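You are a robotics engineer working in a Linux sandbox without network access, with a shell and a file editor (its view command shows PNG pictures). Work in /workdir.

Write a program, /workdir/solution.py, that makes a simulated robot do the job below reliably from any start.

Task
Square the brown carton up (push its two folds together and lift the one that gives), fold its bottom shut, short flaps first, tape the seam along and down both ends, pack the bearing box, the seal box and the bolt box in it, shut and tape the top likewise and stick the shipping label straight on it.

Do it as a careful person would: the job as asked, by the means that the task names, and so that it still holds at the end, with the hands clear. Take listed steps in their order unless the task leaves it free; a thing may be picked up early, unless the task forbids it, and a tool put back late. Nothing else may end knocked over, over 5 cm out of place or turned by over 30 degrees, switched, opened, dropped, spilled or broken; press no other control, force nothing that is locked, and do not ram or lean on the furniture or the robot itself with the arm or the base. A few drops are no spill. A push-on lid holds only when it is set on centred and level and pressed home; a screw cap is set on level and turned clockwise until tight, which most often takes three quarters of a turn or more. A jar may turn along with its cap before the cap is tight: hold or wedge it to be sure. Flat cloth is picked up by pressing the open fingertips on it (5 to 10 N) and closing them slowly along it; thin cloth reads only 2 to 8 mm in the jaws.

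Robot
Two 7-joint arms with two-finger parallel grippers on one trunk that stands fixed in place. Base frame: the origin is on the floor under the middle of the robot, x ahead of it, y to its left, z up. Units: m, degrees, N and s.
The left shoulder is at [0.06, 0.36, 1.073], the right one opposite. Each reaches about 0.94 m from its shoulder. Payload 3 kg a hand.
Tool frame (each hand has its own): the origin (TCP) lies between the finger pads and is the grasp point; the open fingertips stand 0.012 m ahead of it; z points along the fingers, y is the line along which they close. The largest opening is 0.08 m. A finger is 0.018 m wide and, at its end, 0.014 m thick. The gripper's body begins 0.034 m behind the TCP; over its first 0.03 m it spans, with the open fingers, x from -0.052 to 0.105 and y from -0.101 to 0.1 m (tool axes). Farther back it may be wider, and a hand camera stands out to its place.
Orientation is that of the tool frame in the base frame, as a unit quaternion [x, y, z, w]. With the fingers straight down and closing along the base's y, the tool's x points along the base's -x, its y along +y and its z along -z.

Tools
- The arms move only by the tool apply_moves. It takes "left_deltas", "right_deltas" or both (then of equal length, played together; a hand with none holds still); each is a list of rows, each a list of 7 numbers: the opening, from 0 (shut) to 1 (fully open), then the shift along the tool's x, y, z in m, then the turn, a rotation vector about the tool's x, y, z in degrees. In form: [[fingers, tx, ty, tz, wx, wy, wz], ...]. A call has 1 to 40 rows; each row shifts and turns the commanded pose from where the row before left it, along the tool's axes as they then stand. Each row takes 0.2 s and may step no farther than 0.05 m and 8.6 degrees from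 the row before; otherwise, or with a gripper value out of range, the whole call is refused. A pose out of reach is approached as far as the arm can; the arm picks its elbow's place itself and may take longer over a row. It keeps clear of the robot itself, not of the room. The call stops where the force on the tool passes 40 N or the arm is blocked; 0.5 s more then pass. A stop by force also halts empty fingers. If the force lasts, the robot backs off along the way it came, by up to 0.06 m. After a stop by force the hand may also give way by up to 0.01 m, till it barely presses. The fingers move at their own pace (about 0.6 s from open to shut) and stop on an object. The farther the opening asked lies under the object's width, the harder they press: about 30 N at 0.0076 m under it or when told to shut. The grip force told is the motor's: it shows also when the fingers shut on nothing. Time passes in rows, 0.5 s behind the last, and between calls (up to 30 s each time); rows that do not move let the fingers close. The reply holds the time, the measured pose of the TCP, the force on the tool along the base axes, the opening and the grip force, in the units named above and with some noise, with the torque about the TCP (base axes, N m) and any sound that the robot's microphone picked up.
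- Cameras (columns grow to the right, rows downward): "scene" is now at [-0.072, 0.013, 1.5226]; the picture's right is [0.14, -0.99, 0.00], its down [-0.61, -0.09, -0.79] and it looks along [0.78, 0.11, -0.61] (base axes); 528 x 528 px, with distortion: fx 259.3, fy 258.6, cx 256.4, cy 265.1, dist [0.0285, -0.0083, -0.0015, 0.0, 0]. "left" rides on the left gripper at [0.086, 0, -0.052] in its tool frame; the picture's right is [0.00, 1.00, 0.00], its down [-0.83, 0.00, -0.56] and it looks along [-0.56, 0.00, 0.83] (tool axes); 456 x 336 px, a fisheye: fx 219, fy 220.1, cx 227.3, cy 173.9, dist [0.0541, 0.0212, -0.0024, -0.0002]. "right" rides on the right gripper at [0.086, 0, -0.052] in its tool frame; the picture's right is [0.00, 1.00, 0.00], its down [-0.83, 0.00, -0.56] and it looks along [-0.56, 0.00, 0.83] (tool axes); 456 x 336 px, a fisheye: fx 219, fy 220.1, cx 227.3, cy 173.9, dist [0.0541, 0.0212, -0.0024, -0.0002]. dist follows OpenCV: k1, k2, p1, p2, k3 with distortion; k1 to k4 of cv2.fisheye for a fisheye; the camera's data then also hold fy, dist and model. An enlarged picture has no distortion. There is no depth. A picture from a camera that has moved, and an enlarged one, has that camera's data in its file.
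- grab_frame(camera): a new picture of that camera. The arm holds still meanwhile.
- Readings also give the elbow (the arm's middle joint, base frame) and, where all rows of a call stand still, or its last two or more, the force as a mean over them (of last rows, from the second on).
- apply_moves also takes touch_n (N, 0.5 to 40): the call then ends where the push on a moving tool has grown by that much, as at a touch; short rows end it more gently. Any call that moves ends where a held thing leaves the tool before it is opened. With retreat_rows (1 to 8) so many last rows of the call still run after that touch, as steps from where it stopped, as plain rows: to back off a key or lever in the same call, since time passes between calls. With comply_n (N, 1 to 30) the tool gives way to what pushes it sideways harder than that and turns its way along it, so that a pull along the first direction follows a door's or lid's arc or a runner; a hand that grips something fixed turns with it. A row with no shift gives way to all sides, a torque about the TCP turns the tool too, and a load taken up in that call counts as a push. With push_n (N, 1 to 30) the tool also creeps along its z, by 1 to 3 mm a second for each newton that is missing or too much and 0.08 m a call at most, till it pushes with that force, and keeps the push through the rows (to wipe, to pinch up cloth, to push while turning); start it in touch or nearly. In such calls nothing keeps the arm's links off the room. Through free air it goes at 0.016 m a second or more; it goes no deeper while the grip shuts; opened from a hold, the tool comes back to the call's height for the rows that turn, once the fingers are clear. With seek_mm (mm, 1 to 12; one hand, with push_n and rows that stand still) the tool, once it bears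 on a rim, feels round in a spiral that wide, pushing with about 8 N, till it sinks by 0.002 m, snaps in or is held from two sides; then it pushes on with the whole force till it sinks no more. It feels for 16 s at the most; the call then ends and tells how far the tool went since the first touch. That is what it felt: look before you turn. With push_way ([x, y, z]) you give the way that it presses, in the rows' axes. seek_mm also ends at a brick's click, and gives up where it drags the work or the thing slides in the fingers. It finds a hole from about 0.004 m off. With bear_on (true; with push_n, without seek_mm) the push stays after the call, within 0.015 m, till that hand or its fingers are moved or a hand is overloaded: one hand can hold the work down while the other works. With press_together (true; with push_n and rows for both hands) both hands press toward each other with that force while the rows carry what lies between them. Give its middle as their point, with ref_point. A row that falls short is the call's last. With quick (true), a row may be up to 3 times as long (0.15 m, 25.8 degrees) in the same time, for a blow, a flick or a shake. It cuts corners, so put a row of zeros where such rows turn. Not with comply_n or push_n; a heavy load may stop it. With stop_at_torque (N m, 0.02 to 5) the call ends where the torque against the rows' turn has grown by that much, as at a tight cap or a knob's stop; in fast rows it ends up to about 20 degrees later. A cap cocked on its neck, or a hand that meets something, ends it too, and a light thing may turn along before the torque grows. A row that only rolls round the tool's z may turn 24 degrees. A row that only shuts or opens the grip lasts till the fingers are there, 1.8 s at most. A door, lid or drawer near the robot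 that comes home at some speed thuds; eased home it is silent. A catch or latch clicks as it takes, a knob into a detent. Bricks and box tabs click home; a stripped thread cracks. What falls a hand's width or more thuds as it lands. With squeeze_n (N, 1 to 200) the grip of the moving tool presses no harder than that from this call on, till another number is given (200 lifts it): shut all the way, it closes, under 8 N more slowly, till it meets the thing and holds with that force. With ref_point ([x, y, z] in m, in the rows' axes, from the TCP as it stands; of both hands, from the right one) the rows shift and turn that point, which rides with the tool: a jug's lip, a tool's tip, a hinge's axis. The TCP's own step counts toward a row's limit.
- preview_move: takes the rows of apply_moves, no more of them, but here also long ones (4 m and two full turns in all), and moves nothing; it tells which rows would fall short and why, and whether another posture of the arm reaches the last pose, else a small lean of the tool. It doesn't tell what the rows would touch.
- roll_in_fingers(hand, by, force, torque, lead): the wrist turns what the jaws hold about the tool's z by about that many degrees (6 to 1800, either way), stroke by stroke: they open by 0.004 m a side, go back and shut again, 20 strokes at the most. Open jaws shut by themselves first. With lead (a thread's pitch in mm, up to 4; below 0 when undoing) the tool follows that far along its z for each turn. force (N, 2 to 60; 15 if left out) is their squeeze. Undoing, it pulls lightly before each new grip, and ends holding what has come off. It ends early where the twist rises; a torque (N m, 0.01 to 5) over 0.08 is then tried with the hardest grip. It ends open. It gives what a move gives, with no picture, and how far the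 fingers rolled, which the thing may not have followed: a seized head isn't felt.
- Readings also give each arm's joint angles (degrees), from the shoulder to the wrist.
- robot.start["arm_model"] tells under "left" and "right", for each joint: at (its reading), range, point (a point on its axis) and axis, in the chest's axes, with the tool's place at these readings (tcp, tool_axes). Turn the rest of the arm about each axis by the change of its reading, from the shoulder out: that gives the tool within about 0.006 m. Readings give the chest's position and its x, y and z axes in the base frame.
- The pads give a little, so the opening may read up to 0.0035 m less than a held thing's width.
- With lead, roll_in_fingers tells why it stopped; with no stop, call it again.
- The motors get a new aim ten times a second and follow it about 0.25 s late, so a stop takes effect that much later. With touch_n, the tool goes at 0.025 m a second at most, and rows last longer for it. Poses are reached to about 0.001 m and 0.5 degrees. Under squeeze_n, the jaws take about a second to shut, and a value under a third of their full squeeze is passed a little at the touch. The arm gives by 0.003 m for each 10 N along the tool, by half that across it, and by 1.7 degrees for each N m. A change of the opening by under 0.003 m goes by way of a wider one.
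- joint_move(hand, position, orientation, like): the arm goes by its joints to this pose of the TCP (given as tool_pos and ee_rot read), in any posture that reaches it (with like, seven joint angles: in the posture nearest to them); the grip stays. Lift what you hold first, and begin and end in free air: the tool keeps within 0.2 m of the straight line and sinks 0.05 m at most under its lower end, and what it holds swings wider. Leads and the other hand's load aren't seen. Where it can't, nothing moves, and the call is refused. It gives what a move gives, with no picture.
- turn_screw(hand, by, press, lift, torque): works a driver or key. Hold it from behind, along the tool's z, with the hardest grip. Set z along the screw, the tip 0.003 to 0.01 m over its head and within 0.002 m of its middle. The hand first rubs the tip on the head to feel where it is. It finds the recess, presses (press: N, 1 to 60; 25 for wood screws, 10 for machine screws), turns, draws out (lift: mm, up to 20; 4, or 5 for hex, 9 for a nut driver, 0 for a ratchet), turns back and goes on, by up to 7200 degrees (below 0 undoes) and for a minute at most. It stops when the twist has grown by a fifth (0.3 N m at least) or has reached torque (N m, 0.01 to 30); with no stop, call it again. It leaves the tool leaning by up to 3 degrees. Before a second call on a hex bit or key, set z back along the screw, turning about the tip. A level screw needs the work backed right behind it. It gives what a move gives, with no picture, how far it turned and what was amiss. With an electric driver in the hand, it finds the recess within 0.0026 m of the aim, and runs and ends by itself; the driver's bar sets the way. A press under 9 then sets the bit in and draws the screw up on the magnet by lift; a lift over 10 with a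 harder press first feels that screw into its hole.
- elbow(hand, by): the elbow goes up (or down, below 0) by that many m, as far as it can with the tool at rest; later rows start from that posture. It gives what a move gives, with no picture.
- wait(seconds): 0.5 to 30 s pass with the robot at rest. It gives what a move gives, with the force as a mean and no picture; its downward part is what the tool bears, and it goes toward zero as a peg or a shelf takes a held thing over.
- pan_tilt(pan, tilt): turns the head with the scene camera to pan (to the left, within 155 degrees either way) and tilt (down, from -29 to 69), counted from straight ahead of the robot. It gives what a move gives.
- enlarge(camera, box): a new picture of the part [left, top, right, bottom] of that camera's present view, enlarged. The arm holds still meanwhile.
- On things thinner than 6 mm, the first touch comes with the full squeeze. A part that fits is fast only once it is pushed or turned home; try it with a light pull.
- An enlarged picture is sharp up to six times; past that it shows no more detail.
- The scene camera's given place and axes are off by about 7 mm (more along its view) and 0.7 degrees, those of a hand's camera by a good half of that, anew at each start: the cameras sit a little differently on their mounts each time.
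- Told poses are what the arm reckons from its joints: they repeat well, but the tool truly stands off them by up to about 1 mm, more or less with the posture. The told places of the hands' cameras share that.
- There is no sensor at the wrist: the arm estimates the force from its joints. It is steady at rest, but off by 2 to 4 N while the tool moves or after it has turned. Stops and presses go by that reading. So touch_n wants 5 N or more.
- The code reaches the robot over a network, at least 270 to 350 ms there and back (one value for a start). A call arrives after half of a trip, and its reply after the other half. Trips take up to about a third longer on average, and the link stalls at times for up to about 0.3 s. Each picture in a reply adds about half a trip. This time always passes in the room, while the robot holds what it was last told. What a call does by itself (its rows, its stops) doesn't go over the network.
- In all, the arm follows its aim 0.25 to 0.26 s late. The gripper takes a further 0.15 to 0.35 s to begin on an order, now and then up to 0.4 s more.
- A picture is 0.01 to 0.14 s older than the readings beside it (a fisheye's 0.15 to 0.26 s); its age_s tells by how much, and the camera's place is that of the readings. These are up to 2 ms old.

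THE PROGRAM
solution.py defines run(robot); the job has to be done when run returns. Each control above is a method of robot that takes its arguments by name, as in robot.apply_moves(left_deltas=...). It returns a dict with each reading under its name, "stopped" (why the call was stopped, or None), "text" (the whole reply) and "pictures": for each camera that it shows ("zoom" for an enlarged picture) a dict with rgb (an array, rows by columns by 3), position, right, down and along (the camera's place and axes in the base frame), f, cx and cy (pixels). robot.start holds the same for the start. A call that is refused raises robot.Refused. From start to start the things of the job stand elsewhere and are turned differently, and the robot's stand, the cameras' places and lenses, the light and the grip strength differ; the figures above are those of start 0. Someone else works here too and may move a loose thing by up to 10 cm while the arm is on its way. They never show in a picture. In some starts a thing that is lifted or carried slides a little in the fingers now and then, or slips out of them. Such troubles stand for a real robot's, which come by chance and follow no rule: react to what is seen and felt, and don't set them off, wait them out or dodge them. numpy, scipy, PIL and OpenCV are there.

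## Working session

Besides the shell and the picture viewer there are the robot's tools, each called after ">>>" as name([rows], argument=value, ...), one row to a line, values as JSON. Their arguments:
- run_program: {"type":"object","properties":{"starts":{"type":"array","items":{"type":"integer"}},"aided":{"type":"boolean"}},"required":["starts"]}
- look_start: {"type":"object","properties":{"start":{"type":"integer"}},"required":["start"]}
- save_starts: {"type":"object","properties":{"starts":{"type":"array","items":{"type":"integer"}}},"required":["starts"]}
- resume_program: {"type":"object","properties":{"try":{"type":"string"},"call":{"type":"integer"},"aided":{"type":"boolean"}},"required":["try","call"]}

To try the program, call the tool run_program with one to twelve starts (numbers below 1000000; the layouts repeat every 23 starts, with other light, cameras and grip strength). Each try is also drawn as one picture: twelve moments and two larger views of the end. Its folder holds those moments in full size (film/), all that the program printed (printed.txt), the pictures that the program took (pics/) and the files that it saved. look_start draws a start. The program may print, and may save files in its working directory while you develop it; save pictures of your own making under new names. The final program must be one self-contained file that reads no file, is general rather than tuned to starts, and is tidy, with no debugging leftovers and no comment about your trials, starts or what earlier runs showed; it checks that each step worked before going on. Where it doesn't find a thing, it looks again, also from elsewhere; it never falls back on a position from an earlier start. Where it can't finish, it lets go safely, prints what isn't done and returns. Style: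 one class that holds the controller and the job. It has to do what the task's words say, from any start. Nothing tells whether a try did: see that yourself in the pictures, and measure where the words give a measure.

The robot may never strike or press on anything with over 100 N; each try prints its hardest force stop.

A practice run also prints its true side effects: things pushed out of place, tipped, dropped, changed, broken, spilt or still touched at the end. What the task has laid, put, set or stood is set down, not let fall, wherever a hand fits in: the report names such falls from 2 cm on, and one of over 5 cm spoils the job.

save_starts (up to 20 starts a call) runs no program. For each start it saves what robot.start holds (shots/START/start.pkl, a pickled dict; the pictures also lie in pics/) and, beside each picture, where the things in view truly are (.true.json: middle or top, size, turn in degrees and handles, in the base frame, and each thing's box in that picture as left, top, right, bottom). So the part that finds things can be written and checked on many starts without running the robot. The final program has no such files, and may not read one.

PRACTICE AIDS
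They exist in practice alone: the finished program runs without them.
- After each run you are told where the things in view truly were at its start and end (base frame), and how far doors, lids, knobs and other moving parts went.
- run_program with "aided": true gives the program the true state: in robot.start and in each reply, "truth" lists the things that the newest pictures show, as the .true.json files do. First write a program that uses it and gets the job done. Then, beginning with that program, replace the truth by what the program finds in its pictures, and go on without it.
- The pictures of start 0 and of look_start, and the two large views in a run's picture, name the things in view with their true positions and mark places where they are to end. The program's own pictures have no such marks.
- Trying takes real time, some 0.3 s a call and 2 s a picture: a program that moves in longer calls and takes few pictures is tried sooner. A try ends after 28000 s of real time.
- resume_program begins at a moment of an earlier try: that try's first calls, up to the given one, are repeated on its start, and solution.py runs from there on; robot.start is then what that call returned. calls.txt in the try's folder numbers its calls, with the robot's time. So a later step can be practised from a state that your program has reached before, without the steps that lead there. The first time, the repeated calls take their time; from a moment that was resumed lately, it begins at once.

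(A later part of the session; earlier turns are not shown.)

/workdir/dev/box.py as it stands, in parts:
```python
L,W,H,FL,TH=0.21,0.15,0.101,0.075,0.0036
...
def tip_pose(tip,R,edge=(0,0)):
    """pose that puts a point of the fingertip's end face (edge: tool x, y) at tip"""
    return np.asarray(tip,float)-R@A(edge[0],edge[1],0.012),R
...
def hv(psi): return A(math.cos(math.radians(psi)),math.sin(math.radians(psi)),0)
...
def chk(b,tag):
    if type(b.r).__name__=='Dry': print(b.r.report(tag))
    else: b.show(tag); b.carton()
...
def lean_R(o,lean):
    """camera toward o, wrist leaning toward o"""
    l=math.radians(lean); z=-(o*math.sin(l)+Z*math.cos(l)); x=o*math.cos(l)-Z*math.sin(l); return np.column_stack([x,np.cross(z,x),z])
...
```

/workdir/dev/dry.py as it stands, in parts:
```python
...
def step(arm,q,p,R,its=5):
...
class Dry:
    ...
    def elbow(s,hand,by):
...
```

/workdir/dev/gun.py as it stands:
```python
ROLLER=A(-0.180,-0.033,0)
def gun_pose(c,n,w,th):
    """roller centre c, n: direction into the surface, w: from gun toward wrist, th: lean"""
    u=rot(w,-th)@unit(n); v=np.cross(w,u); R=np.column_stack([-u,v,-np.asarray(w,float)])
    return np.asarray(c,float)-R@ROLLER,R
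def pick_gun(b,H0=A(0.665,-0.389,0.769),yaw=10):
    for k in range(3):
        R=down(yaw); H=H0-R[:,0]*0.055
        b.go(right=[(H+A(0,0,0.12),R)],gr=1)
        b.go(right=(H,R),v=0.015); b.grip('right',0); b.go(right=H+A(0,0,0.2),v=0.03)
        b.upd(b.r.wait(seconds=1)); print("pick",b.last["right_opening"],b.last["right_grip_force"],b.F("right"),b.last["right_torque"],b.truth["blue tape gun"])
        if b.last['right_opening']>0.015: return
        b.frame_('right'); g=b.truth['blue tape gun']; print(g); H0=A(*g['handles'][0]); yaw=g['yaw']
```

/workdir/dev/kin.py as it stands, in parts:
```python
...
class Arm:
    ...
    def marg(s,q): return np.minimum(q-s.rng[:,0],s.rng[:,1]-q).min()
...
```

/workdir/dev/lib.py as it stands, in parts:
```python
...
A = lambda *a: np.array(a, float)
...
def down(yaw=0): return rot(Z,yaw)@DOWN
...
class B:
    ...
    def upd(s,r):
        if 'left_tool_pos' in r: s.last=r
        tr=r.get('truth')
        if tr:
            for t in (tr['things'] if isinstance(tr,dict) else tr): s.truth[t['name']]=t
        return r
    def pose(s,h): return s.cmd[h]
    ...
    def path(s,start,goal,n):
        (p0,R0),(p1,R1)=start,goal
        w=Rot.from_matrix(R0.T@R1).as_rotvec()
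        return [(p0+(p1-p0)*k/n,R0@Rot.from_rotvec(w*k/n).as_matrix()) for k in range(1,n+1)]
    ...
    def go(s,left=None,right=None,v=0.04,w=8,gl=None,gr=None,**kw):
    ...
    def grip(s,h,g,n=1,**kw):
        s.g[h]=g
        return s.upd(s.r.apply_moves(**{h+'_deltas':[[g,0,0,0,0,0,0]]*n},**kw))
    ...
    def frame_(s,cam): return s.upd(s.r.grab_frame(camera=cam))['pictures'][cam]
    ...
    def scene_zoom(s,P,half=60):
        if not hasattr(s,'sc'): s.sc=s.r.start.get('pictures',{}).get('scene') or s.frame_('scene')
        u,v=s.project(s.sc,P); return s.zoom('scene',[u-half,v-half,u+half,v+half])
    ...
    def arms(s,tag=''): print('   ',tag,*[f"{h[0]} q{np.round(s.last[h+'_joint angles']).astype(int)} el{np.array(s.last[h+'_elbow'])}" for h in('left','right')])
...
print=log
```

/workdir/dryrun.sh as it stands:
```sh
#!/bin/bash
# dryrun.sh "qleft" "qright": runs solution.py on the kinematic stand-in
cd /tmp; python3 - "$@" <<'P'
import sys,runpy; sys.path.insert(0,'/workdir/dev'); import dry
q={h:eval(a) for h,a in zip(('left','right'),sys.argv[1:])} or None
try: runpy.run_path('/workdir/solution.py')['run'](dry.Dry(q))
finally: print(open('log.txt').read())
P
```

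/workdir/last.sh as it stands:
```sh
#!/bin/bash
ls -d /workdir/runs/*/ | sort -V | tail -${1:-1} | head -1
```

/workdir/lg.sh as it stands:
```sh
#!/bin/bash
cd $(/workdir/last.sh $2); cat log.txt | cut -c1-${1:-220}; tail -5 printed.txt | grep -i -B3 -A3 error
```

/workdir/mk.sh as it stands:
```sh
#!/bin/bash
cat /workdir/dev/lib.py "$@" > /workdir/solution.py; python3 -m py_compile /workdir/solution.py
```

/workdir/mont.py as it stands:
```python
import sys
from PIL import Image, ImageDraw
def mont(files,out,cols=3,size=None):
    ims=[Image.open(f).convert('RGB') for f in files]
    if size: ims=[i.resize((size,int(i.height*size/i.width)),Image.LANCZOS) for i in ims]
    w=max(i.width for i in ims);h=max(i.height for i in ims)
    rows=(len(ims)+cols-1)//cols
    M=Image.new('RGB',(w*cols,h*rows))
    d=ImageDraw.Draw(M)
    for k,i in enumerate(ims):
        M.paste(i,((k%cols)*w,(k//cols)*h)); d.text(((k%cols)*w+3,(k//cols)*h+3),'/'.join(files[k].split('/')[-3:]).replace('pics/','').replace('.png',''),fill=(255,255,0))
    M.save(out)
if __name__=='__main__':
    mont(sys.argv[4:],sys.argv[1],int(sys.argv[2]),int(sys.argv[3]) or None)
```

View /tmp/m.png

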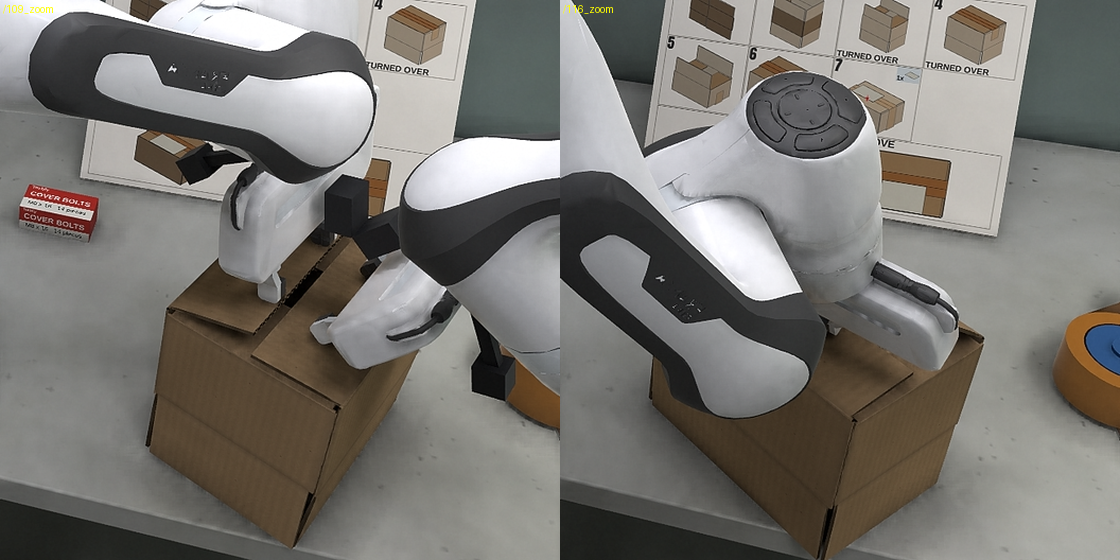

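```bash
cd /workdir
grep -n . runs/031_start9/calls.txt | sed -n 66,84p; cat > dev/e18.py <<'E'
def run(robot):
    b=B(robot); c=A(0.6637,-0.078,0.866); psi=64; h=hv(psi); t=np.cross(Z,h); zt=0.9165; real=type(robot).__name__!='Dry'
    hz=A(c[0],c[1],zt); b.arms()
    b.go(left=b.pose('left')[0]+Z*0.06+h*0.03,right=b.pose('right')[0]+Z*0.07-h*0.04,v=0.02); chk(b,'free')
    Rh=lean_R(t,20); p,_=tip_pose(hz+t*0.075+Z*(TH-0.005),Rh,(0.009,0))
    b.go(left=[b.pose('left')[0]+Z*0.03,(p+Z*0.1,Rh)],right=(A(0.6,-0.36,1.05),down(10)),gl=0.6); chk(b,'above')
    b.go(left=p,v=0.01); chk(b,'long held')
    if real: b.scene_zoom(c+Z*0.05,60)
    R=down(10); Hd=A(0.665,-0.389,0.769)-R[:,0]*0.060
    b.go(right=[(Hd+A(0,0,0.12),R)],gr=0.7)
    b.go(right=(Hd,R),v=0.015); b.grip('right',0); b.go(right=Hd+A(0,0,0.25),v=0.02); chk(b,'picked'); b.arms()
    if real: print(b.truth['blue tape gun'])
E
./mk.sh dev/box.py dev/gun.py dev/e18.py; ./dryrun.sh "[3,51,43,76,-21,62,-73]" "[-33,32,57,126,25,9,-76]" | cut -c1-170
```

```text
66:66 180.4 s apply_moves
67:67 182.2 s apply_moves
68:68 184.6 s apply_moves
69:69 185.7 s apply_moves
70:70 187.4 s apply_moves
71:71 189.1 s apply_moves
72:72 190.8 s apply_moves
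73:73 192.4 s apply_moves
74:74 194.1 s apply_moves
75:75 196.0 s apply_moves
76:76 196.4 s grab_frame
77:77 196.9 s enlarge
78:78 200.7 s apply_moves
79:79 202.5 s apply_moves
80:80 203.5 s apply_moves
81:81 206.8 s apply_moves
82:82 208.6 s apply_moves
83:83 209.0 s enlarge
     l q[  3  51  43  76 -21  62 -73] el[0.3402 0.289  1.225 ] r q[-33  32  57 126  25   9 -76] el[ 0.2701 -0.4139  1.3172]
free           marg L49(j2) R44(j6) q4 74/127 q6 63/11 ely 0.30 gap 0 err 0 | [0,47,45,74,-19,68,-75] [-52,21,73,130,32,19,-78]
above          marg L52(j2) R43(j4) q4 71/122 q6 36/22 ely 0.31 gap 75 err 0 | [11,18,28,110,-20,36,25] [-64,0,64,122,0,58,-10]
long held      marg L59(j6) R52(j4) q4 110/122 q6 26/58 ely 0.29 gap 123 err 0 | [16,27,22,112,-29,26,32] [-64,0,64,122,0,58,-10]
picked         marg L59(j6) R45(j2) q4 112/94 q6 26/45 ely 0.27 gap 150 err 0 | [16,27,22,112,-29,26,32] [-44,33,52,94,-28,67,5]
     l q[ 16  27  22 112 -29  26  32] el[0.2542 0.2738 1.321 ] r q[-44  33  52  94 -28  67   5] el[ 0.2603 -0.4632  1.3095]
```

```bash
cd /workdir && sed -i 's/ROLLER=A(-0.180/ROLLER=A(-0.175/' dev/gun.py && cat > dev/e19.py <<'E'
def run(robot):
    b=B(robot); c=A(0.6637,-0.078,0.866); psi=64; h=hv(psi); t=np.cross(Z,h); zt=0.9165; real=type(robot).__name__!='Dry'
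    hz=A(c[0],c[1],zt); b.arms()
    b.go(left=b.pose('left')[0]+Z*0.06+h*0.03,right=b.pose('right')[0]+Z*0.07-h*0.04,v=0.02); chk(b,'free')
    Rh=lean_R(t,20); p,_=tip_pose(hz+t*0.075+Z*(TH-0.005),Rh,(0.009,0))
    b.go(left=[b.pose('left')[0]+Z*0.03,(p+Z*0.1,Rh)],right=(A(0.6,-0.36,1.05),down(10)),gl=0.6); chk(b,'above')
    b.go(left=p,v=0.01); chk(b,'long held')
    if real: b.scene_zoom(c+Z*0.05,60)
    b.upd(robot.elbow(hand='right',by=0.1))
    R=down(10); Hd=A(0.665,-0.389,0.769)-R[:,0]*0.060
    b.go(right=[(Hd+A(0,0,0.12),R)],gr=0.7)
    b.go(right=(Hd,R),v=0.015); b.grip('right',0); b.go(right=[Hd+A(0,0,0.005),Hd+A(0,0,0.02),Hd+A(0,0,0.1)],v=0.01); chk(b,'picked')
    G=lambda s,z,f:gun_pose(hz+t*s+Z*z,-Z,-h,f)
    R1=G(0,0,-90)[1]
    b.go(right=(A(0.70,-0.32,1.03),R1),v=0.015,w=5); chk(b,'rolled')
    b.go(right=[(A(0.72,-0.28,1.08),G(0,0,-45)[1]),(A(0.74,-0.24,1.08),G(0,0,0)[1]),G(-0.15,-0.045,40)]); chk(b,'upright')
    if real: b.scene_zoom(c+Z*0.05-t*0.12,70); b.frame_('right')
    else:
      K=A([-0.15,-0.045,40],[-0.12,-0.045,40],[-0.12,0,40],[-0.11,0.012,30],[0,0.012,0],[0.04,0.012,0])
      for k in K: b.go(right=G(*k)); chk(b,str(k))
      b.go(left=(A(0.6,0.3,1.1),down(-10)))
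      for k in A([0.11,0.012,-30],[0.12,0,-40],[0.12,-0.06,-60],[0.13,-0.06,-30]): b.go(right=G(*k)); chk(b,str(k))
E
./mk.sh dev/box.py dev/gun.py dev/e19.py; ./dryrun.sh "[3,51,43,76,-21,62,-73]" "[-33,32,57,126,25,9,-76]" | cut -c1-190
```

```text
     l q[  3  51  43  76 -21  62 -73] el[0.3402 0.289  1.225 ] r q[-33  32  57 126  25   9 -76] el[ 0.2701 -0.4139  1.3172]
free           marg L49(j2) R44(j6) q4 74/127 q6 63/11 ely 0.30 gap 0 err 0 | [0,47,45,74,-19,68,-75] [-52,21,73,130,32,19,-78]
above          marg L52(j2) R43(j4) q4 71/122 q6 36/22 ely 0.31 gap 75 err 0 | [11,18,28,110,-20,36,25] [-64,0,64,122,0,58,-10]
long held      marg L59(j6) R52(j4) q4 110/122 q6 26/58 ely 0.29 gap 123 err 0 | [16,27,22,112,-29,26,32] [-64,0,64,122,0,58,-10]
picked         marg L59(j6) R45(j2) q4 112/96 q6 26/45 ely 0.27 gap 150 err 0 | [16,27,22,112,-29,26,32] [-39,45,44,99,-38,53,10]
rolled         marg L59(j6) R10(j2) q4 112/100 q6 26/23 ely 0.27 gap 187 err 0 | [16,27,22,112,-29,26,32] [-81,89,86,123,9,23,-10]
upright        marg L59(j6) R12(j7) q4 112/53 q6 26/21 ely 0.27 gap 142 err 0 | [16,27,22,112,-29,26,32] [-25,81,62,53,41,44,107]
[-0.15  -0.045 40.   ] marg L59(j6) R12(j7) q4 112/53 q6 26/44 ely 0.27 gap 194 err 0 | [16,27,22,112,-29,26,32] [-25,81,62,53,41,44,107]
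[-0.12  -0.045 40.   ] marg L59(j6) R17(j7) q4 112/67 q6 26/38 ely 0.27 gap 193 err 0 | [16,27,22,112,-29,26,32] [-31,78,65,67,45,38,102]
[-0.12  0.   40.  ] marg L59(j6) R14(j7) q4 112/68 q6 26/37 ely 0.27 gap 196 err 0 | [16,27,22,112,-29,26,32] [-32,73,66,68,45,37,105]
[-0.11   0.012 30.   ] marg L59(j6) R20(j7) q4 112/74 q6 26/32 ely 0.27 gap 191 err 0 | [16,27,22,112,-29,26,32] [-38,70,71,79,47,32,94]
[0.    0.012 0.   ] marg L59(j6) R20(j2) q4 112/89 q6 26/-1 ely 0.27 gap 28 err 0 | [16,27,22,112,-29,26,32] [-54,79,96,118,55,-1,47]
[0.04  0.012 0.   ] marg L59(j6) R12(j2) q4 112/124 q6 26/-10 ely 0.27 gap 1 err 0 | [16,27,22,112,-29,26,32] [-54,87,101,124,56,-10,42]
[  0.11    0.012 -30.   ] marg L51(j4) R1(j6) q4 116/124 q6 28/-32 ely 0.35 gap 27 err 9 | [-15,-2,21,116,1,65,-4] [-51,81,89,149,-9,-32,76]
[  0.12   0.   -40.  ] marg L58(j4) R1(j6) q4 116/150 q6 65/-32 ely 0.35 gap 245 err 50 | [-15,-2,21,116,1,65,-4] [-50,77,85,150,-17,-32,74]
[  0.12  -0.06 -60.  ] marg L58(j4) R1(j6) q4 116/149 q6 65/-32 ely 0.35 gap 244 err 56 | [-15,-2,21,116,1,65,-4] [-45,77,70,149,-36,-32,63]
[  0.13  -0.06 -30.  ] marg L58(j4) R0(j2) q4 116/148 q6 65/-32 ely 0.35 gap 250 err 48 | [-15,-2,21,116,1,65,-4] [-51,99,84,150,-3,-32,52]
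```

>>> resume_program(try="031_start9", call=74, aided=true)

```text
start 9: the program ran to its end; ended at 227 s after 14 calls; force stops 0; side effects: pk carton back bottom is still touched; pk carton front bottom is still touched; pk gun is still touched; picture: runs/032_start9/film.png
truly, at the start (base frame, m): bearing box middle [0.65, 0.34, 0.752], turned -93.0 degrees; brown carton inside top [0.685, 0.06, 0.818], turned -90.0 degrees; seal box middle [0.66, 0.24, 0.75], turned -86.0 degrees; bolt box middle [0.91, 0.175, 0.757], turned -93.0 degrees; shipping label middle [0.815, 0.335, 0.815], turned -90.0 degrees; brown carton back bottom flap middle [0.641, -0.09, 0.751], turned to 0.0 degrees (shut 90.0, open 0.0); brown carton right bottom flap middle [0.645, -0.12, 0.744], turned to -0.0 degrees (shut 90.0, open 0.0); brown carton front bottom flap middle [0.641, 0.06, 0.742], turned to 0.0 degrees (shut 90.0, open 0.0); brown carton left bottom flap middle [0.645, 0.09, 0.748], turned to 0.0 degrees (shut 90.0, open 0.0); brown carton back wall middle [0.73, -0.09, 0.751], turned to 178.0 degrees (shut 90.0, open 0.0); brown carton left wall middle [0.73, 0.09, 0.748], turned to 2.0 degrees (shut 90.0, open 0.0); brown carton back top flap middle [0.819, -0.09, 0.751], turned to 0.0 degrees (shut 90.0, open 0.0); brown carton front top flap middle [0.819, 0.06, 0.742], turned to 0.0 degrees (shut 90.0, open 0.0); brown carton left top flap middle [0.815, 0.09, 0.748], turned to 0.0 degrees (shut 90.0, open 0.0); blue tape gun middle [0.754, -0.356, 0.769], turned 10.0 degrees
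truly, at the end (base frame, m): brown carton middle [0.643, -0.129, 0.866], turned -28.0 degrees; bearing box middle [0.65, 0.34, 0.752], turned -93.0 degrees; brown carton inside top [0.679, -0.061, 0.911], turned -28.0 degrees; seal box middle [0.66, 0.24, 0.75], turned -86.0 degrees; shipping label middle [0.815, 0.335, 0.815], turned -90.0 degrees; brown carton left bottom flap middle [0.618, -0.03, 0.913], turned to 89.5 degrees (shut 90.0, open 0.0); blue tape gun middle [0.913, -0.204, 0.945], turned 158.0 degrees; brown carton front bottom flap middle [0.66, -0.096, 0.925], turned to 78.4 degrees (shut 90.0, open 0.0); brown carton left wall middle [0.584, -0.012, 0.866], turned to 89.7 degrees (shut 90.0, open 0.0); brown carton back bottom flap middle [0.697, -0.027, 0.919], turned to 87.1 degrees (shut 90.0, open 0.0); brown carton back wall middle [0.715, 0.007, 0.867], turned to 90.2 degrees (shut 90.0, open 0.0); brown carton left top flap middle [0.584, -0.012, 0.781], turned to 0.0 degrees (shut 90.0, open 0.0); brown carton front top flap middle [0.644, -0.128, 0.778], turned to 2.0 degrees (shut 90.0, open 0.0); brown carton right wall middle [0.774, -0.111, 0.866], turned to 89.7 degrees (shut 90.0, open 0.0); brown carton back top flap middle [0.715, 0.007, 0.778], turned to -0.1 degrees (shut 90.0, open 0.0); leaflet middle [1.099, -0.045, 0.873], turned -90.0 degrees
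truly, parts that move: brown carton back bottom flap turns from 90 (shut) to 0 (open) degrees: 0 at the start, -0.6 to 87.1 on the way, 87.1 at the end; brown carton right bottom flap turns from 90 (shut) to 0 (open) degrees: -0 at the start, -0 to 94 on the way, 89.4 at the end; brown carton front bottom flap turns from 90 (shut) to 0 (open) degrees: 0 at the start, 0 to 90 on the way, 78.4 at the end; brown carton left bottom flap turns from 90 (shut) to 0 (open) degrees: 0 at the start, 0 to 96 on the way, 89.5 at the end; brown carton back wall turns from 90 (shut) to 0 (open) degrees: 178 at the start, 90.2 to 178 on the way, 90.2 at the end; brown carton left wall turns from 90 (shut) to 0 (open) degrees: 2 at the start, 2 to 89.8 on the way, 89.7 at the end; brown carton back top flap turns from 90 (shut) to 0 (open) degrees: 0 at the start, -1.7 to 0.8 on the way, -0.1 at the end; brown carton front top flap turns from 90 (shut) to 0 (open) degrees: 0 at the start, 0 to 3.6 on the way, 2 at the end
```

```bash
cd /workdir && ./lg.sh 200; d=$(./last.sh); tail -3 $d/calls.txt;  python3 mont.py /tmp/m.png 3 560 $d/pics/*zoom.png $d/pics/*right.png
```

```text
     l q[  2  51  44  76 -22  63 -73] el[0.3401 0.2931 1.227 ] r q[-33  32  57 126  24   9 -74] el[ 0.2699 -0.4158  1.3171]
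free t 196.0 | l p[ 0.6809 -0.0397  1.0038] e[-0.7 -0.8 -2.3] F[-2.9  6.2  3.3] o0.08 | r p[ 0.6279 -0.1473  1.0003] e[-0.4  0.4 -3.4] F[0.7 1.4 4.7] o0.08
    walls 88.3 88.3 bot LRFB [88.3, 87.6, 52.0, 37.6] top [0.0, 0.0, 2.0, 0.1] [[0.63, -0.15, 0.866], -26.0, 90]
above t 201.1 | l p[ 0.5997 -0.0474  1.0273] e[-0.5 -0.4 -2.2] F[0.3 2.2 2.4] o0.0478 | r p[ 0.6008 -0.3598  1.0467] e[ 0.8  0.2 -3.3] F[-0.7  1.   3.4] o0.08
    walls 88.3 88.3 bot LRFB [88.3, 87.6, 52.0, 37.6] top [0.0, 0.0, 2.0, 0.1] [[0.63, -0.15, 0.866], -26.0, 90]
long held t 204.0 | l p[ 0.599  -0.0502  0.9389] e[-1.2 -3.2  9.4] F[-1.7  5.1 22.2] o0.049 | r p[ 0.6002 -0.3598  1.0472] e[ 0.2  0.2 -2.8] F[-3.  -0.1  2.9] o0.08
    walls 89.8 89.8 bot LRFB [89.4, 89.4, 75.3, 86.0] top [0.0, 0.0, 1.7, -0.2] [[0.643, -0.129, 0.866], -28.0, 90]
picked t 216.1 | l p[ 0.5993 -0.05    0.9378] e[-0.9 -3.   8.3] F[-2.  4. 19.] o0.049 | r p[ 0.7237 -0.3783  0.8662] e[-0.4  0.3 -2.8] F[ 1.7  0.8 -2.3] o0.022
    walls 89.8 89.8 bot LRFB [89.5, 89.4, 77.7, 86.9] top [0.0, 0.0, 1.9, -0.3] [[0.643, -0.129, 0.866], -28.0, 90]
rolled t 221.0 | l p[ 0.5993 -0.0501  0.9376] e[-0.9 -3.1  8.1] F[-1.8  3.3 20.2] o0.049 | r p[ 0.6998 -0.3201  1.0273] e[-0.2 -0.1 -2.7] F[-5.4  0.2  1.6] o0.022
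    walls 89.8 89.8 bot LRFB [89.5, 89.4, 78.1, 87.1] top [0.0, 0.0, 2.0, -0.3] [[0.643, -0.129, 0.866], -28.0, 90]
upright t 225.6 | l p[ 0.5994 -0.05    0.9377] e[-0.8 -3.   8.2] F[-2.2  3.2 18.1] o0.049 | r p[ 0.9225 -0.2031  0.9822] e[ 0.2  1.  -2.1] F[-6.1  0.  -4.5] o0.022
    walls 89.7 89.8 bot LRFB [89.5, 89.4, 78.4, 87.1] top [0.0, 0.0, 2.0, -0.1] [[0.643, -0.129, 0.866], -28.0, 90]
86 225.6 s apply_moves
87 226.0 s enlarge
88 226.6 s grab_frame
```

View /tmp/m.png

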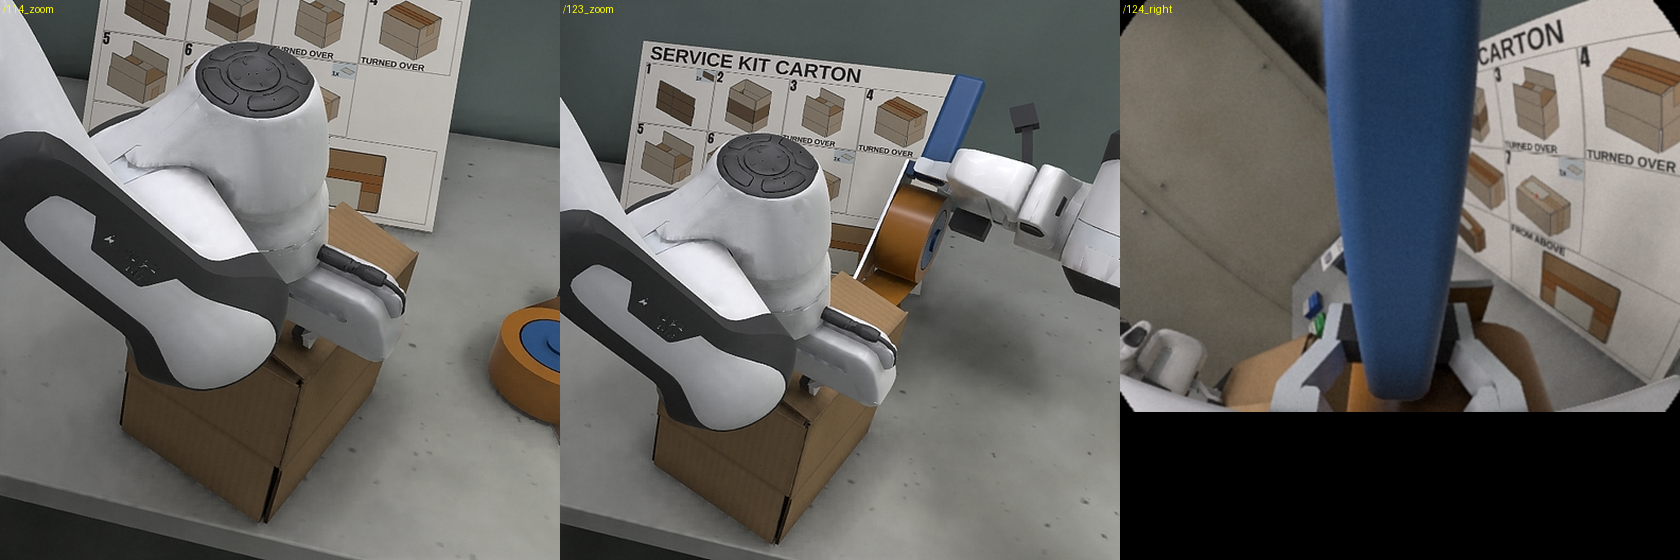

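```bash
cd /workdir && cat > dev/e20.py <<'E'
def run(robot):
    b=B(robot); c=A(0.679,-0.061,0.866); psi=62; h=hv(psi); t=np.cross(Z,h); zt=0.9165; real=type(robot).__name__!='Dry'
    hz=A(c[0],c[1],zt); b.arms()
    if real: b.cmd['left']=(b.cmd['left'][0]-A(-0.0008,-0.003,0.0082),b.cmd['left'][1]); b.cmd['right']=(b.cmd['right'][0]+Z*0.002,b.cmd['right'][1])
    b.g['right']=0
    Rh=lean_R(t,20); p,_=tip_pose(hz+t*0.08+Z*(TH-0.006),Rh,(0.009,0))
    b.go(left=b.pose('left')[0]+Z*0.07,v=0.02); b.go(left=(p+Z*0.06,Rh),gl=0.45); b.go(left=p,v=0.01); chk(b,'long held')
    G=lambda s,z,f:gun_pose(hz+t*s+Z*z,-Z,-h,f)
    b.go(right=G(-0.135,-0.045,40)); chk(b,'near wall')
    for k in A([-0.121,-0.045,40],[-0.117,-0.045,40],[-0.117,-0.02,40],[-0.117,0.0,40],[-0.113,0.009,35],[-0.105,0.012,30],[-0.06,0.012,10],[0,0.012,0]):
        b.go(right=G(*k),v=0.005,w=3); chk(b,str(k))
    if real:
        b.scene_zoom(c+Z*0.05-t*0.08,45)
E
./mk.sh dev/box.py dev/gun.py dev/e20.py; ./dryrun.sh "[16,27,22,112,-29,26,32]" "[-25,81,62,53,41,44,107]" | cut -c1-190
```

```text
     l q[ 16  27  22 112 -29  26  32] el[0.2549 0.2719 1.3198] r q[-25  81  62  53  41  44 107] el[ 0.3792 -0.4284  1.0842]
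long held      marg L57(j6) R12(j7) q4 111/53 q6 24/44 ely 0.29 gap 186 err 0 | [13,26,23,113,-27,24,27] [-25,81,62,53,41,44,107]
near wall      marg L57(j6) R14(j7) q4 113/57 q6 24/39 ely 0.28 gap 201 err 0 | [13,26,23,113,-27,24,27] [-26,80,64,57,43,39,105]
[-0.121 -0.045 40.   ] marg L57(j6) R15(j7) q4 113/59 q6 24/36 ely 0.28 gap 200 err 0 | [13,26,23,113,-27,24,27] [-28,79,65,63,45,36,102]
[-0.117 -0.045 40.   ] marg L57(j6) R17(j7) q4 113/65 q6 24/36 ely 0.28 gap 198 err 0 | [13,26,23,113,-27,24,27] [-29,78,66,65,45,36,102]
[-0.117 -0.02  40.   ] marg L57(j6) R16(j7) q4 113/65 q6 24/35 ely 0.28 gap 199 err 0 | [13,26,23,113,-27,24,27] [-30,76,66,66,46,35,103]
[-0.117  0.    40.   ] marg L57(j6) R14(j7) q4 113/66 q6 24/35 ely 0.28 gap 203 err 0 | [13,26,23,113,-27,24,27] [-30,74,66,66,46,35,105]
[-0.113  0.009 35.   ] marg L57(j6) R15(j7) q4 113/67 q6 24/32 ely 0.28 gap 204 err 0 | [13,26,23,113,-27,24,27] [-33,72,69,72,46,32,99]
[-0.105  0.012 30.   ] marg L57(j6) R21(j7) q4 113/73 q6 24/28 ely 0.28 gap 191 err 0 | [13,26,23,113,-27,24,27] [-36,71,72,78,47,28,93]
[-0.06   0.012 10.   ] marg L57(j6) R27(j2) q4 113/79 q6 24/12 ely 0.28 gap 104 err 0 | [13,26,23,113,-27,24,27] [-46,72,86,100,50,12,66]
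[0.    0.012 0.   ] marg L57(j6) R16(j2) q4 113/101 q6 24/-6 ely 0.28 gap 32 err 0 | [13,26,23,113,-27,24,27] [-50,83,98,115,50,-6,49]
```

>>> resume_program(try="032_start9", call=86, aided=true)

```text
start 9: the program ran to its end; ended at 254 s after 14 calls; force stops 0; side effects: pk carton back bottom is still touched; pk carton front bottom is still touched; pk gun is still touched; picture: runs/033_start9/film.png
truly, at the start (base frame, m): bearing box middle [0.65, 0.34, 0.752], turned -93.0 degrees; brown carton inside top [0.685, 0.06, 0.818], turned -90.0 degrees; seal box middle [0.66, 0.24, 0.75], turned -86.0 degrees; bolt box middle [0.91, 0.175, 0.757], turned -93.0 degrees; shipping label middle [0.815, 0.335, 0.815], turned -90.0 degrees; brown carton back bottom flap middle [0.641, -0.09, 0.751], turned to 0.0 degrees (shut 90.0, open 0.0); brown carton right bottom flap middle [0.645, -0.12, 0.744], turned to -0.0 degrees (shut 90.0, open 0.0); brown carton front bottom flap middle [0.641, 0.06, 0.742], turned to 0.0 degrees (shut 90.0, open 0.0); brown carton left bottom flap middle [0.645, 0.09, 0.748], turned to 0.0 degrees (shut 90.0, open 0.0); brown carton back wall middle [0.73, -0.09, 0.751], turned to 178.0 degrees (shut 90.0, open 0.0); brown carton left wall middle [0.73, 0.09, 0.748], turned to 2.0 degrees (shut 90.0, open 0.0); brown carton back top flap middle [0.819, -0.09, 0.751], turned to 0.0 degrees (shut 90.0, open 0.0); brown carton front top flap middle [0.819, 0.06, 0.742], turned to 0.0 degrees (shut 90.0, open 0.0); brown carton left top flap middle [0.815, 0.09, 0.748], turned to 0.0 degrees (shut 90.0, open 0.0); blue tape gun middle [0.754, -0.356, 0.769], turned 10.0 degrees
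truly, at the end (base frame, m): brown carton middle [0.638, -0.145, 0.866], turned -25.0 degrees; bearing box middle [0.65, 0.34, 0.752], turned -93.0 degrees; brown carton inside top [0.67, -0.075, 0.911], turned -25.0 degrees; seal box middle [0.66, 0.24, 0.75], turned -86.0 degrees; shipping label middle [0.815, 0.335, 0.815], turned -90.0 degrees; brown carton left bottom flap middle [0.608, -0.046, 0.913], turned to 90.0 degrees (shut 90.0, open 0.0); blue tape gun middle [0.722, -0.09, 1.071], turned -152.0 degrees; brown carton left wall middle [0.573, -0.03, 0.866], turned to 89.8 degrees (shut 90.0, open 0.0); brown carton back bottom flap middle [0.687, -0.04, 0.917], turned to 90.3 degrees (shut 90.0, open 0.0); brown carton front bottom flap middle [0.654, -0.11, 0.917], turned to 90.3 degrees (shut 90.0, open 0.0); brown carton back wall middle [0.703, -0.005, 0.866], turned to 90.2 degrees (shut 90.0, open 0.0); brown carton left top flap middle [0.573, -0.03, 0.781], turned to 0.0 degrees (shut 90.0, open 0.0); brown carton back top flap middle [0.703, -0.006, 0.778], turned to 0.4 degrees (shut 90.0, open 0.0); brown carton right wall middle [0.768, -0.12, 0.866], turned to 89.8 degrees (shut 90.0, open 0.0); brown carton front top flap middle [0.639, -0.143, 0.778], turned to 3.0 degrees (shut 90.0, open 0.0)
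truly, parts that move: brown carton back bottom flap turns from 90 (shut) to 0 (open) degrees: 0 at the start, 0 to 90.3 on the way, 90.3 at the end; brown carton right bottom flap turns from 90 (shut) to 0 (open) degrees: -0 at the start, -0 to 90 on the way, 90 at the end; brown carton front bottom flap turns from 90 (shut) to 0 (open) degrees: 0 at the start, 0 to 90.3 on the way, 90.3 at the end; brown carton left bottom flap turns from 90 (shut) to 0 (open) degrees: 0 at the start, 0 to 90 on the way, 90 at the end; brown carton back wall turns from 90 (shut) to 0 (open) degrees: 178 at the start, 90.2 to 178 on the way, 90.2 at the end; brown carton left wall turns from 90 (shut) to 0 (open) degrees: 2 at the start, 2 to 89.8 on the way, 89.8 at the end; brown carton back top flap turns from 90 (shut) to 0 (open) degrees: 0 at the start, -0.6 to 1.1 on the way, 0.4 at the end; brown carton front top flap turns from 90 (shut) to 0 (open) degrees: 0 at the start, 0 to 3.6 on the way, 3 at the end
```

```bash
cd /workdir && ./lg.sh 220; d=$(./last.sh); tail -3 $d/calls.txt;  python3 mont.py /tmp/m.png 1 800 $d/pics/*zoom.png
```

```text
     l q[ 14  26  24 112 -29  25  32] el[0.2531 0.2771 1.323 ] r q[-24  80  60  52  44  45 106] el[ 0.3799 -0.4248  1.0881]
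long held t 231.5 | l p[ 0.6117 -0.0278  0.9334] e[-0.5 -2.3  4.9] F[ 1.1  2.7 12.3] o0.0357 | r p[ 0.9227 -0.2034  0.9814] e[ 0.1 -0.3 -2.7] F[-5.3 -0.8 -4.6] o0.022
    walls 89.8 89.8 bot LRFB [90.0, 90.0, 90.3, 89.1] top [0.0, None, 0.7, 0.5] [[0.639, -0.145, 0.866], -25.0, 90]
near wall t 232.6 | l p[ 0.6118 -0.0278  0.9332] e[-0.4 -2.3  4.7] F[-0.2  4.3 12.7] o0.0357 | r p[ 0.9199 -0.1901  0.9818] e[ 0.1 -1.  -2.5] F[-6.6 -0.8 -4.4] o0.022
    walls 89.8 89.8 bot LRFB [90.0, 90.0, 90.3, 89.7] top [0.0, None, 0.7, 0.5] [[0.639, -0.145, 0.866], -25.0, 90]
[-0.121 -0.045 40.   ] t 234.1 | l p[ 0.6118 -0.0278  0.9332] e[-0.4 -2.3  4.7] F[-0.6  4.5 13.1] o0.0357 | r p[ 0.9076 -0.1828  0.9822] e[ 0.1 -0.3 -2.1] F[-7.4  1.4 -4.2] o0.022
    walls 89.8 89.8 bot LRFB [90.0, 90.0, 90.3, 89.7] top [0.0, None, 0.7, 0.5] [[0.639, -0.145, 0.866], -25.0, 90]
   TEXT ['heard: rip']
     l q[ 11  26  24 112 -29  26  28] el[0.2569 0.2859 1.3221] r q[-28  77  63  64  48  37 100] el[ 0.374  -0.4449  1.107 ]
[-0.117 -0.045 40.   ] t 235.1 | l p[ 0.6116 -0.0279  0.9331] e[-0.6 -2.4  4.6] F[-1.1  4.9 13.3] o0.0357 | r p[ 0.9049 -0.1827  0.9831] e[ 1.  -2.1 -1.2] F[-0.7 -3.1 -3.8] o0.022
    walls 89.8 89.8 bot LRFB [90.0, 90.0, 90.3, 89.8] top [0.0, None, 0.7, 0.4] [[0.638, -0.145, 0.866], -25.0, 90]
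   TEXT ['heard: rip']
     l q[ 11  26  24 112 -29  26  28] el[0.2569 0.2859 1.3221] r q[-29  76  65  65  46  36 103] el[ 0.3711 -0.4491  1.117 ]
[-0.117 -0.02  40.   ] t 237.0 | l p[ 0.6116 -0.0279  0.9331] e[-0.6 -2.4  4.6] F[-2.1  3.9 13.9] o0.0357 | r p[ 0.9051 -0.1827  1.0074] e[ 1.2 -2.1 -1.9] F[-3.5 -1.6 -5.3] o0.022
    walls 89.8 89.8 bot LRFB [90.0, 90.0, 90.3, 89.8] top [0.0, None, 0.7, 0.4] [[0.638, -0.145, 0.866], -25.0, 90]
   TEXT ['heard: rip']
     l q[ 11  26  24 112 -29  26  28] el[0.2569 0.2859 1.3221] r q[-30  74  65  66  47  36 105] el[ 0.3699 -0.4491  1.1269]
[-0.117  0.    40.   ] t 238.7 | l p[ 0.6116 -0.0279  0.9331] e[-0.6 -2.4  4.6] F[-1.9  3.6 14.4] o0.0357 | r p[ 0.9053 -0.1826  1.0268] e[ 1.4 -2.  -2.5] F[-4.  -1.5 -4.3] o0.022
    walls 89.8 89.8 bot LRFB [90.0, 90.0, 90.3, 89.8] top [0.0, None, 0.7, 0.4] [[0.638, -0.145, 0.866], -25.0, 90]
   TEXT ['heard: rip']
     l q[ 11  26  24 112 -29  26  28] el[0.2569 0.2859 1.3221] r q[-32  72  68  71  48  32 100] el[ 0.362 -0.461  1.144]
[-0.113  0.009 35.   ] t 240.8 | l p[ 0.6117 -0.0279  0.9331] e[-0.5 -2.4  4.6] F[-1.5  3.6 14.1] o0.0357 | r p[ 0.8915 -0.1742  1.0478] e[ 0.2 -0.3 -2.1] F[-6.9 -0.5 -3.9] o0.022
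    walls 89.8 89.8 bot LRFB [90.0, 90.0, 90.3, 89.8] top [0.0, None, 0.7, 0.4] [[0.638, -0.145, 0.866], -25.0, 90]
[-0.105  0.012 30.   ] t 242.7 | l p[ 0.6117 -0.0279  0.933 ] e[-0.5 -2.4  4.5] F[-0.9  3.7 13.6] o0.0357 | r p[ 0.8757 -0.1655  1.0627] e[ 1.5 -0.7 -0.9] F[-3.6 -1.1 -0.1] o0.022
    walls 89.8 89.8 bot LRFB [90.0, 90.0, 90.3, 90.3] top [0.0, None, 0.7, 0.4] [[0.638, -0.145, 0.866], -25.0, 90]
   TEXT ['heard: rip, rip']
     l q[ 11  26  24 112 -29  26  28] el[0.258  0.286  1.3219] r q[-46  70  85  99  55  13  65] el[ 0.3269 -0.5191  1.1728]
[-0.06   0.012 10.   ] t 247.7 | l p[ 0.6117 -0.0279  0.933 ] e[-0.5 -2.4  4.5] F[-1.1  4.8 12.1] o0.036 | r p[ 0.7888 -0.1197  1.0947] e[ 1.3 -1.  -0.4] F[-5.8 -0.8  3. ] o0.022
    walls 89.8 89.8 bot LRFB [90.0, 90.0, 90.3, 90.3] top [0.0, None, 0.7, 0.4] [[0.638, -0.145, 0.866], -25.0, 90]
   TEXT ['heard: rip, rip, rip, rip']
     l q[ 11  26  24 112 -29  26  28] el[0.258  0.286  1.3219] r q[-50  82  97 114  54  -4  48] el[ 0.3233 -0.545   1.1298]
[0.    0.012 0.   ] t 252.4 | l p[ 0.6116 -0.0279  0.933 ] e[-0.6 -2.4  4.5] F[-1.6  4.9 11.3] o0.036 | r p[ 0.71   -0.0777  1.1044] e[ 1.9 -1.2  0.9] F[-6.4 -0.3  1.3] o0.022
    walls 89.8 89.8 bot LRFB [90.0, 90.0, 90.3, 90.3] top [0.0, None, 0.7, 0.4] [[0.638, -0.145, 0.866], -25.0, 90]
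98 252.4 s apply_moves
99 252.8 s grab_frame
100 253.3 s enlarge
```

View /tmp/m.png

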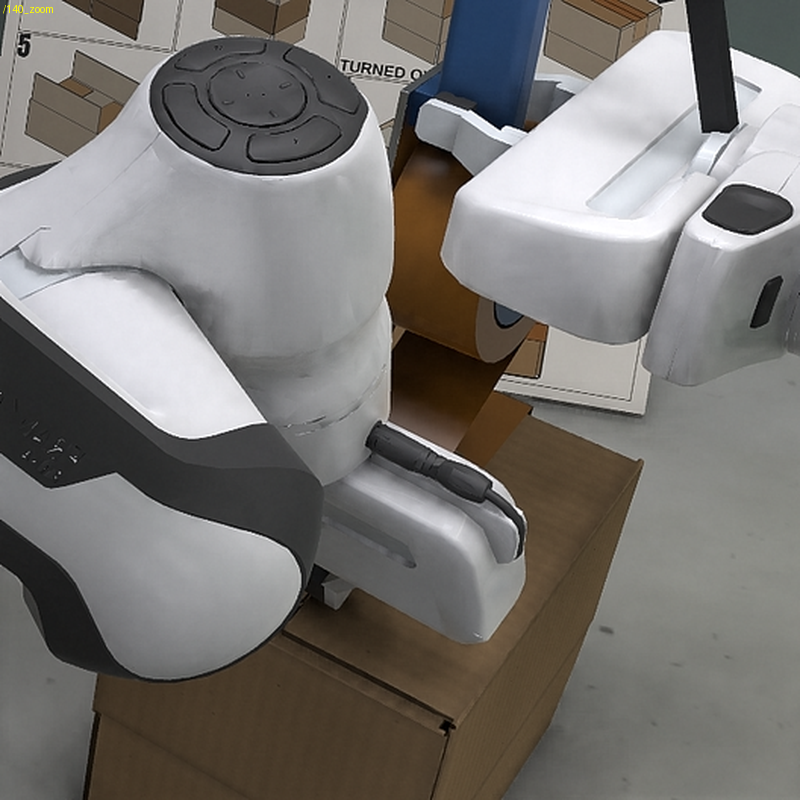

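```bash
cd /workdir
cat > dev/p4.py <<'E'
import sys; sys.path.insert(0,'/workdir/dev')
from lib import *; from kin import *; from dry import *
from builtins import print
exec(open('/workdir/dev/box.py').read()); exec(open('/workdir/dev/gun.py').read())
arm=ARM['right']
def selfmotion(arm,q,p,R):
    out=[]
    for sg in(1,-1):
        x=q.copy(); prev=None; seq=[]
        for k in range(120):
            a,B,Pt,Ax=arm.fk(x,True); n=np.linalg.svd(np.vstack([np.cross(Ax,a-Pt).T,Ax.T]))[2][-1]*4
            if prev is None: n*=sg
            elif n@prev<0: n=-n
            prev=n; x,e=step(arm,x+n,p,R)
            if e>1e-3 or arm.marg(x)<1: break
            seq.append(x)
        out=seq[::-1]+[q] if sg==1 else out+seq
    return out
if __name__=='__main__':
    hz=A(.67,-.075,.9165); h=hv(65); t=np.cross(Z,h)
    G=lambda s,z,f:gun_pose(hz+t*s+Z*z,-Z,-h,f)
    q,e=step(arm,A(-50,82,97,114,54,-4,48),*G(0,.012,0),20)
    for x in selfmotion(arm,q,*G(0,.012,0))[::3]:
        y=x; m=99;E=0
        K=A([0,0.012,0],[0.11,0.012,-30],[0.12,0,-45],[0.12,-0.05,-50]); K=np.vstack([np.linspace(a,b,8)[1:] for a,b in zip(K,K[1:])])
        for k in K: y,e=step(arm,y,*G(*k)); m=min(m,arm.marg(y)); E=max(E,e)
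        print(np.round(x),arm.fk(x,True)[2][3],'->',np.round(y),round(m),round(E*1000))
E
python3 dev/p4.py
```

```text
[-53.  90.  89. 120. -28.  -2. 117.] [ 0.315  -0.5641  1.0706] -> [-47.  80.  74. 149. -30. -33.  67.] 0 35
[-53.  89.  90. 121. -19.  -3. 110.] [ 0.3144 -0.5648  1.0788] -> [-47.  78.  74. 149. -32. -31.  71.] 1 69
[-54.  88.  91. 122. -10.  -3. 102.] [ 0.3139 -0.5651  1.0862] -> [-49.  85.  75. 150. -27. -30.  61.] 0 69
[-54.  87.  92. 122.  -1.  -3.  94.] [ 0.3134 -0.5651  1.0932] -> [-48.  78.  74. 149. -33. -29.  71.] 3 81
[-54.  86.  93. 122.   8.  -3.  87.] [ 0.313  -0.5647  1.1002] -> [-49.  80.  74. 149. -31. -29.  68.] 4 87
[-54.  85.  94. 121.  17.  -3.  79.] [ 0.3127 -0.5641  1.1075] -> [-48.  80.  74. 149. -31. -29.  68.] 4 86
[-54.  83.  95. 120.  27.  -2.  71.] [ 0.3123 -0.5631  1.1155] -> [-49.  83.  75. 149. -29. -30.  64.] 3 96
[-53.  82.  95. 119.  36.  -1.  64.] [ 0.3118 -0.5616  1.1246] -> [-48.  83.  75. 149. -28. -30.  63.] 3 83
[-53.  80.  95. 118.  45.  -0.  57.] [ 0.3108 -0.5597  1.1354] -> [-47.  81.  74. 149. -30. -32.  66.] 0 63
[-53.  77.  95. 117.  54.   2.  50.] [ 0.3092 -0.5569  1.149 ] -> [-47.  81.  74. 149. -30. -32.  66.] 0 64
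[-53.  74.  94. 115.  63.   5.  43.] [ 0.3065 -0.5529  1.1666] -> [-47.  77.  74. 149. -33. -31.  72.] 1 71
[-53.  69.  92. 114.  71.   9.  38.] [ 0.3019 -0.5464  1.189 ] -> [-50.  38.  84. 144. 141.  44. -63.] 15 0
[-53.  63.  89. 113.  79.  14.  35.] [ 0.2952 -0.5361  1.2157] -> [-50.  37.  84. 144. 141.  44. -62.] 22 0
[-53.  56.  85. 112.  86.  20.  34.] [ 0.2868 -0.5214  1.244 ] -> [-49.  31.  83. 145. 141.  48. -57.] 22 0
[-51.  49.  81. 112.  91.  26.  33.] [ 0.2774 -0.5022  1.2711] -> [-47.  23.  81. 146. 142.  52. -51.] 22 0
[-49.  42.  75. 113.  96.  32.  34.] [ 0.2677 -0.4795  1.295 ] -> [-42.  14.  77. 147. 144.  58. -44.] 20 0
[-46.  35.  69. 113. 100.  38.  35.] [ 0.2585 -0.455   1.3144] -> [-70.  -9. 106. 149. 149.  69. -28.] 15 0
[-42.  30.  62. 113. 103.  43.  36.] [ 0.2502 -0.4308  1.3289] -> [-58. -27.  96. 151. 156.  77. -15.] 8 0
[-36.  25.  54. 113. 106.  48.  37.] [ 0.2434 -0.409   1.3388] -> [-41.  13.  76. 147. 144.  59. -43.] 17 0
[-29.  22.  46. 114. 109.  51.  38.] [ 0.2379 -0.3904  1.3453] -> [-27.   6.  62. 148. 146.  62. -38.] 18 0
[-22.  19.  38. 114. 111.  54.  39.] [ 0.2335 -0.3748  1.3494] -> [-16.   4.  51. 148. 146.  63. -37.] 18 0
[-14.  18.  29. 114. 112.  56.  40.] [ 0.2299 -0.3614  1.352 ] -> [ -6.   4.  41. 148. 146.  64. -36.] 18 0
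[ -6.  17.  20. 114. 113.  58.  41.] [ 0.2268 -0.3495  1.3536] -> [  3.   3.  32. 148. 146.  64. -36.] 18 0
[  2.  16.  12. 115. 115.  60.  42.] [ 0.2241 -0.3387  1.3546] -> [ 12.   3.  23. 148. 147.  64. -35.] 17 0
[ 10.  16.   3. 115. 116.  62.  43.] [ 0.2216 -0.3284  1.3551] -> [ 21.   3.  15. 148. 147.  65. -35.] 17 0
[ 18.  16.  -6. 115. 117.  64.  43.] [ 0.2192 -0.3182  1.3551] -> [ 30.   3.   6. 148. 147.  65. -35.] 17 0
[ 26.  16. -14. 115. 118.  65.  44.] [ 0.2168 -0.3078  1.3547] -> [ 38.   3.  -3. 148. 147.  65. -35.] 17 0
[ 33.  17. -23. 115. 120.  67.  45.] [ 0.2144 -0.2967  1.3538] -> [ 47.   3. -12. 148. 147.  65. -34.] 17 0
[ 41.  18. -32. 116. 121.  69.  46.] [ 0.2117 -0.2845  1.3522] -> [ 56.   3. -21. 148. 147.  66. -34.] 17 0
[ 49.  20. -40. 116. 123.  71.  47.] [ 0.2088 -0.2704  1.3496] -> [ 66.   3. -30. 148. 147.  66. -34.] 17 0
[ 56.  22. -49. 116. 125.  74.  49.] [ 0.2055 -0.2538  1.3455] -> [ 76.   3. -40. 148. 148.  66. -33.] 16 0
[ 63.  25. -57. 117. 128.  77.  51.] [ 0.2017 -0.2336  1.3388] -> [ 88.   4. -52. 149. 148.  67. -32.] 16 0
[ 69.  30. -64. 117. 131.  81.  53.] [ 0.1975 -0.2096  1.3283] -> [105.   7. -69. 149. 149.  68. -30.] 15 0
[ 74.  36. -71. 118. 135.  85.  56.] [ 0.1931 -0.1824  1.3127] -> [125.  37. -85. 151. 161.  81.  -7.] 3 0
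[ 77.  43. -76. 119. 140.  89.  60.] [ 0.1891 -0.1543  1.2914] -> [126.  43. -85. 152. 164.  82.  -3.] 0 0
[ 79.  50. -80. 119. 145.  93.  65.] [ 0.1859 -0.1276  1.265 ] -> [125.  42. -85. 152. 163.  82.  -4.] 1 0
[ 81.  58. -84. 120. 151.  97.  69.] [ 0.1836 -0.1042  1.2341] -> [126.  43. -85. 152. 164.  82.  -3.] 0 0
[ 82.  65. -86. 121. 157. 100.  75.] [ 0.1824 -0.085   1.1999] -> [126.  43. -85. 152. 164.  83.  -2.] 0 0
```

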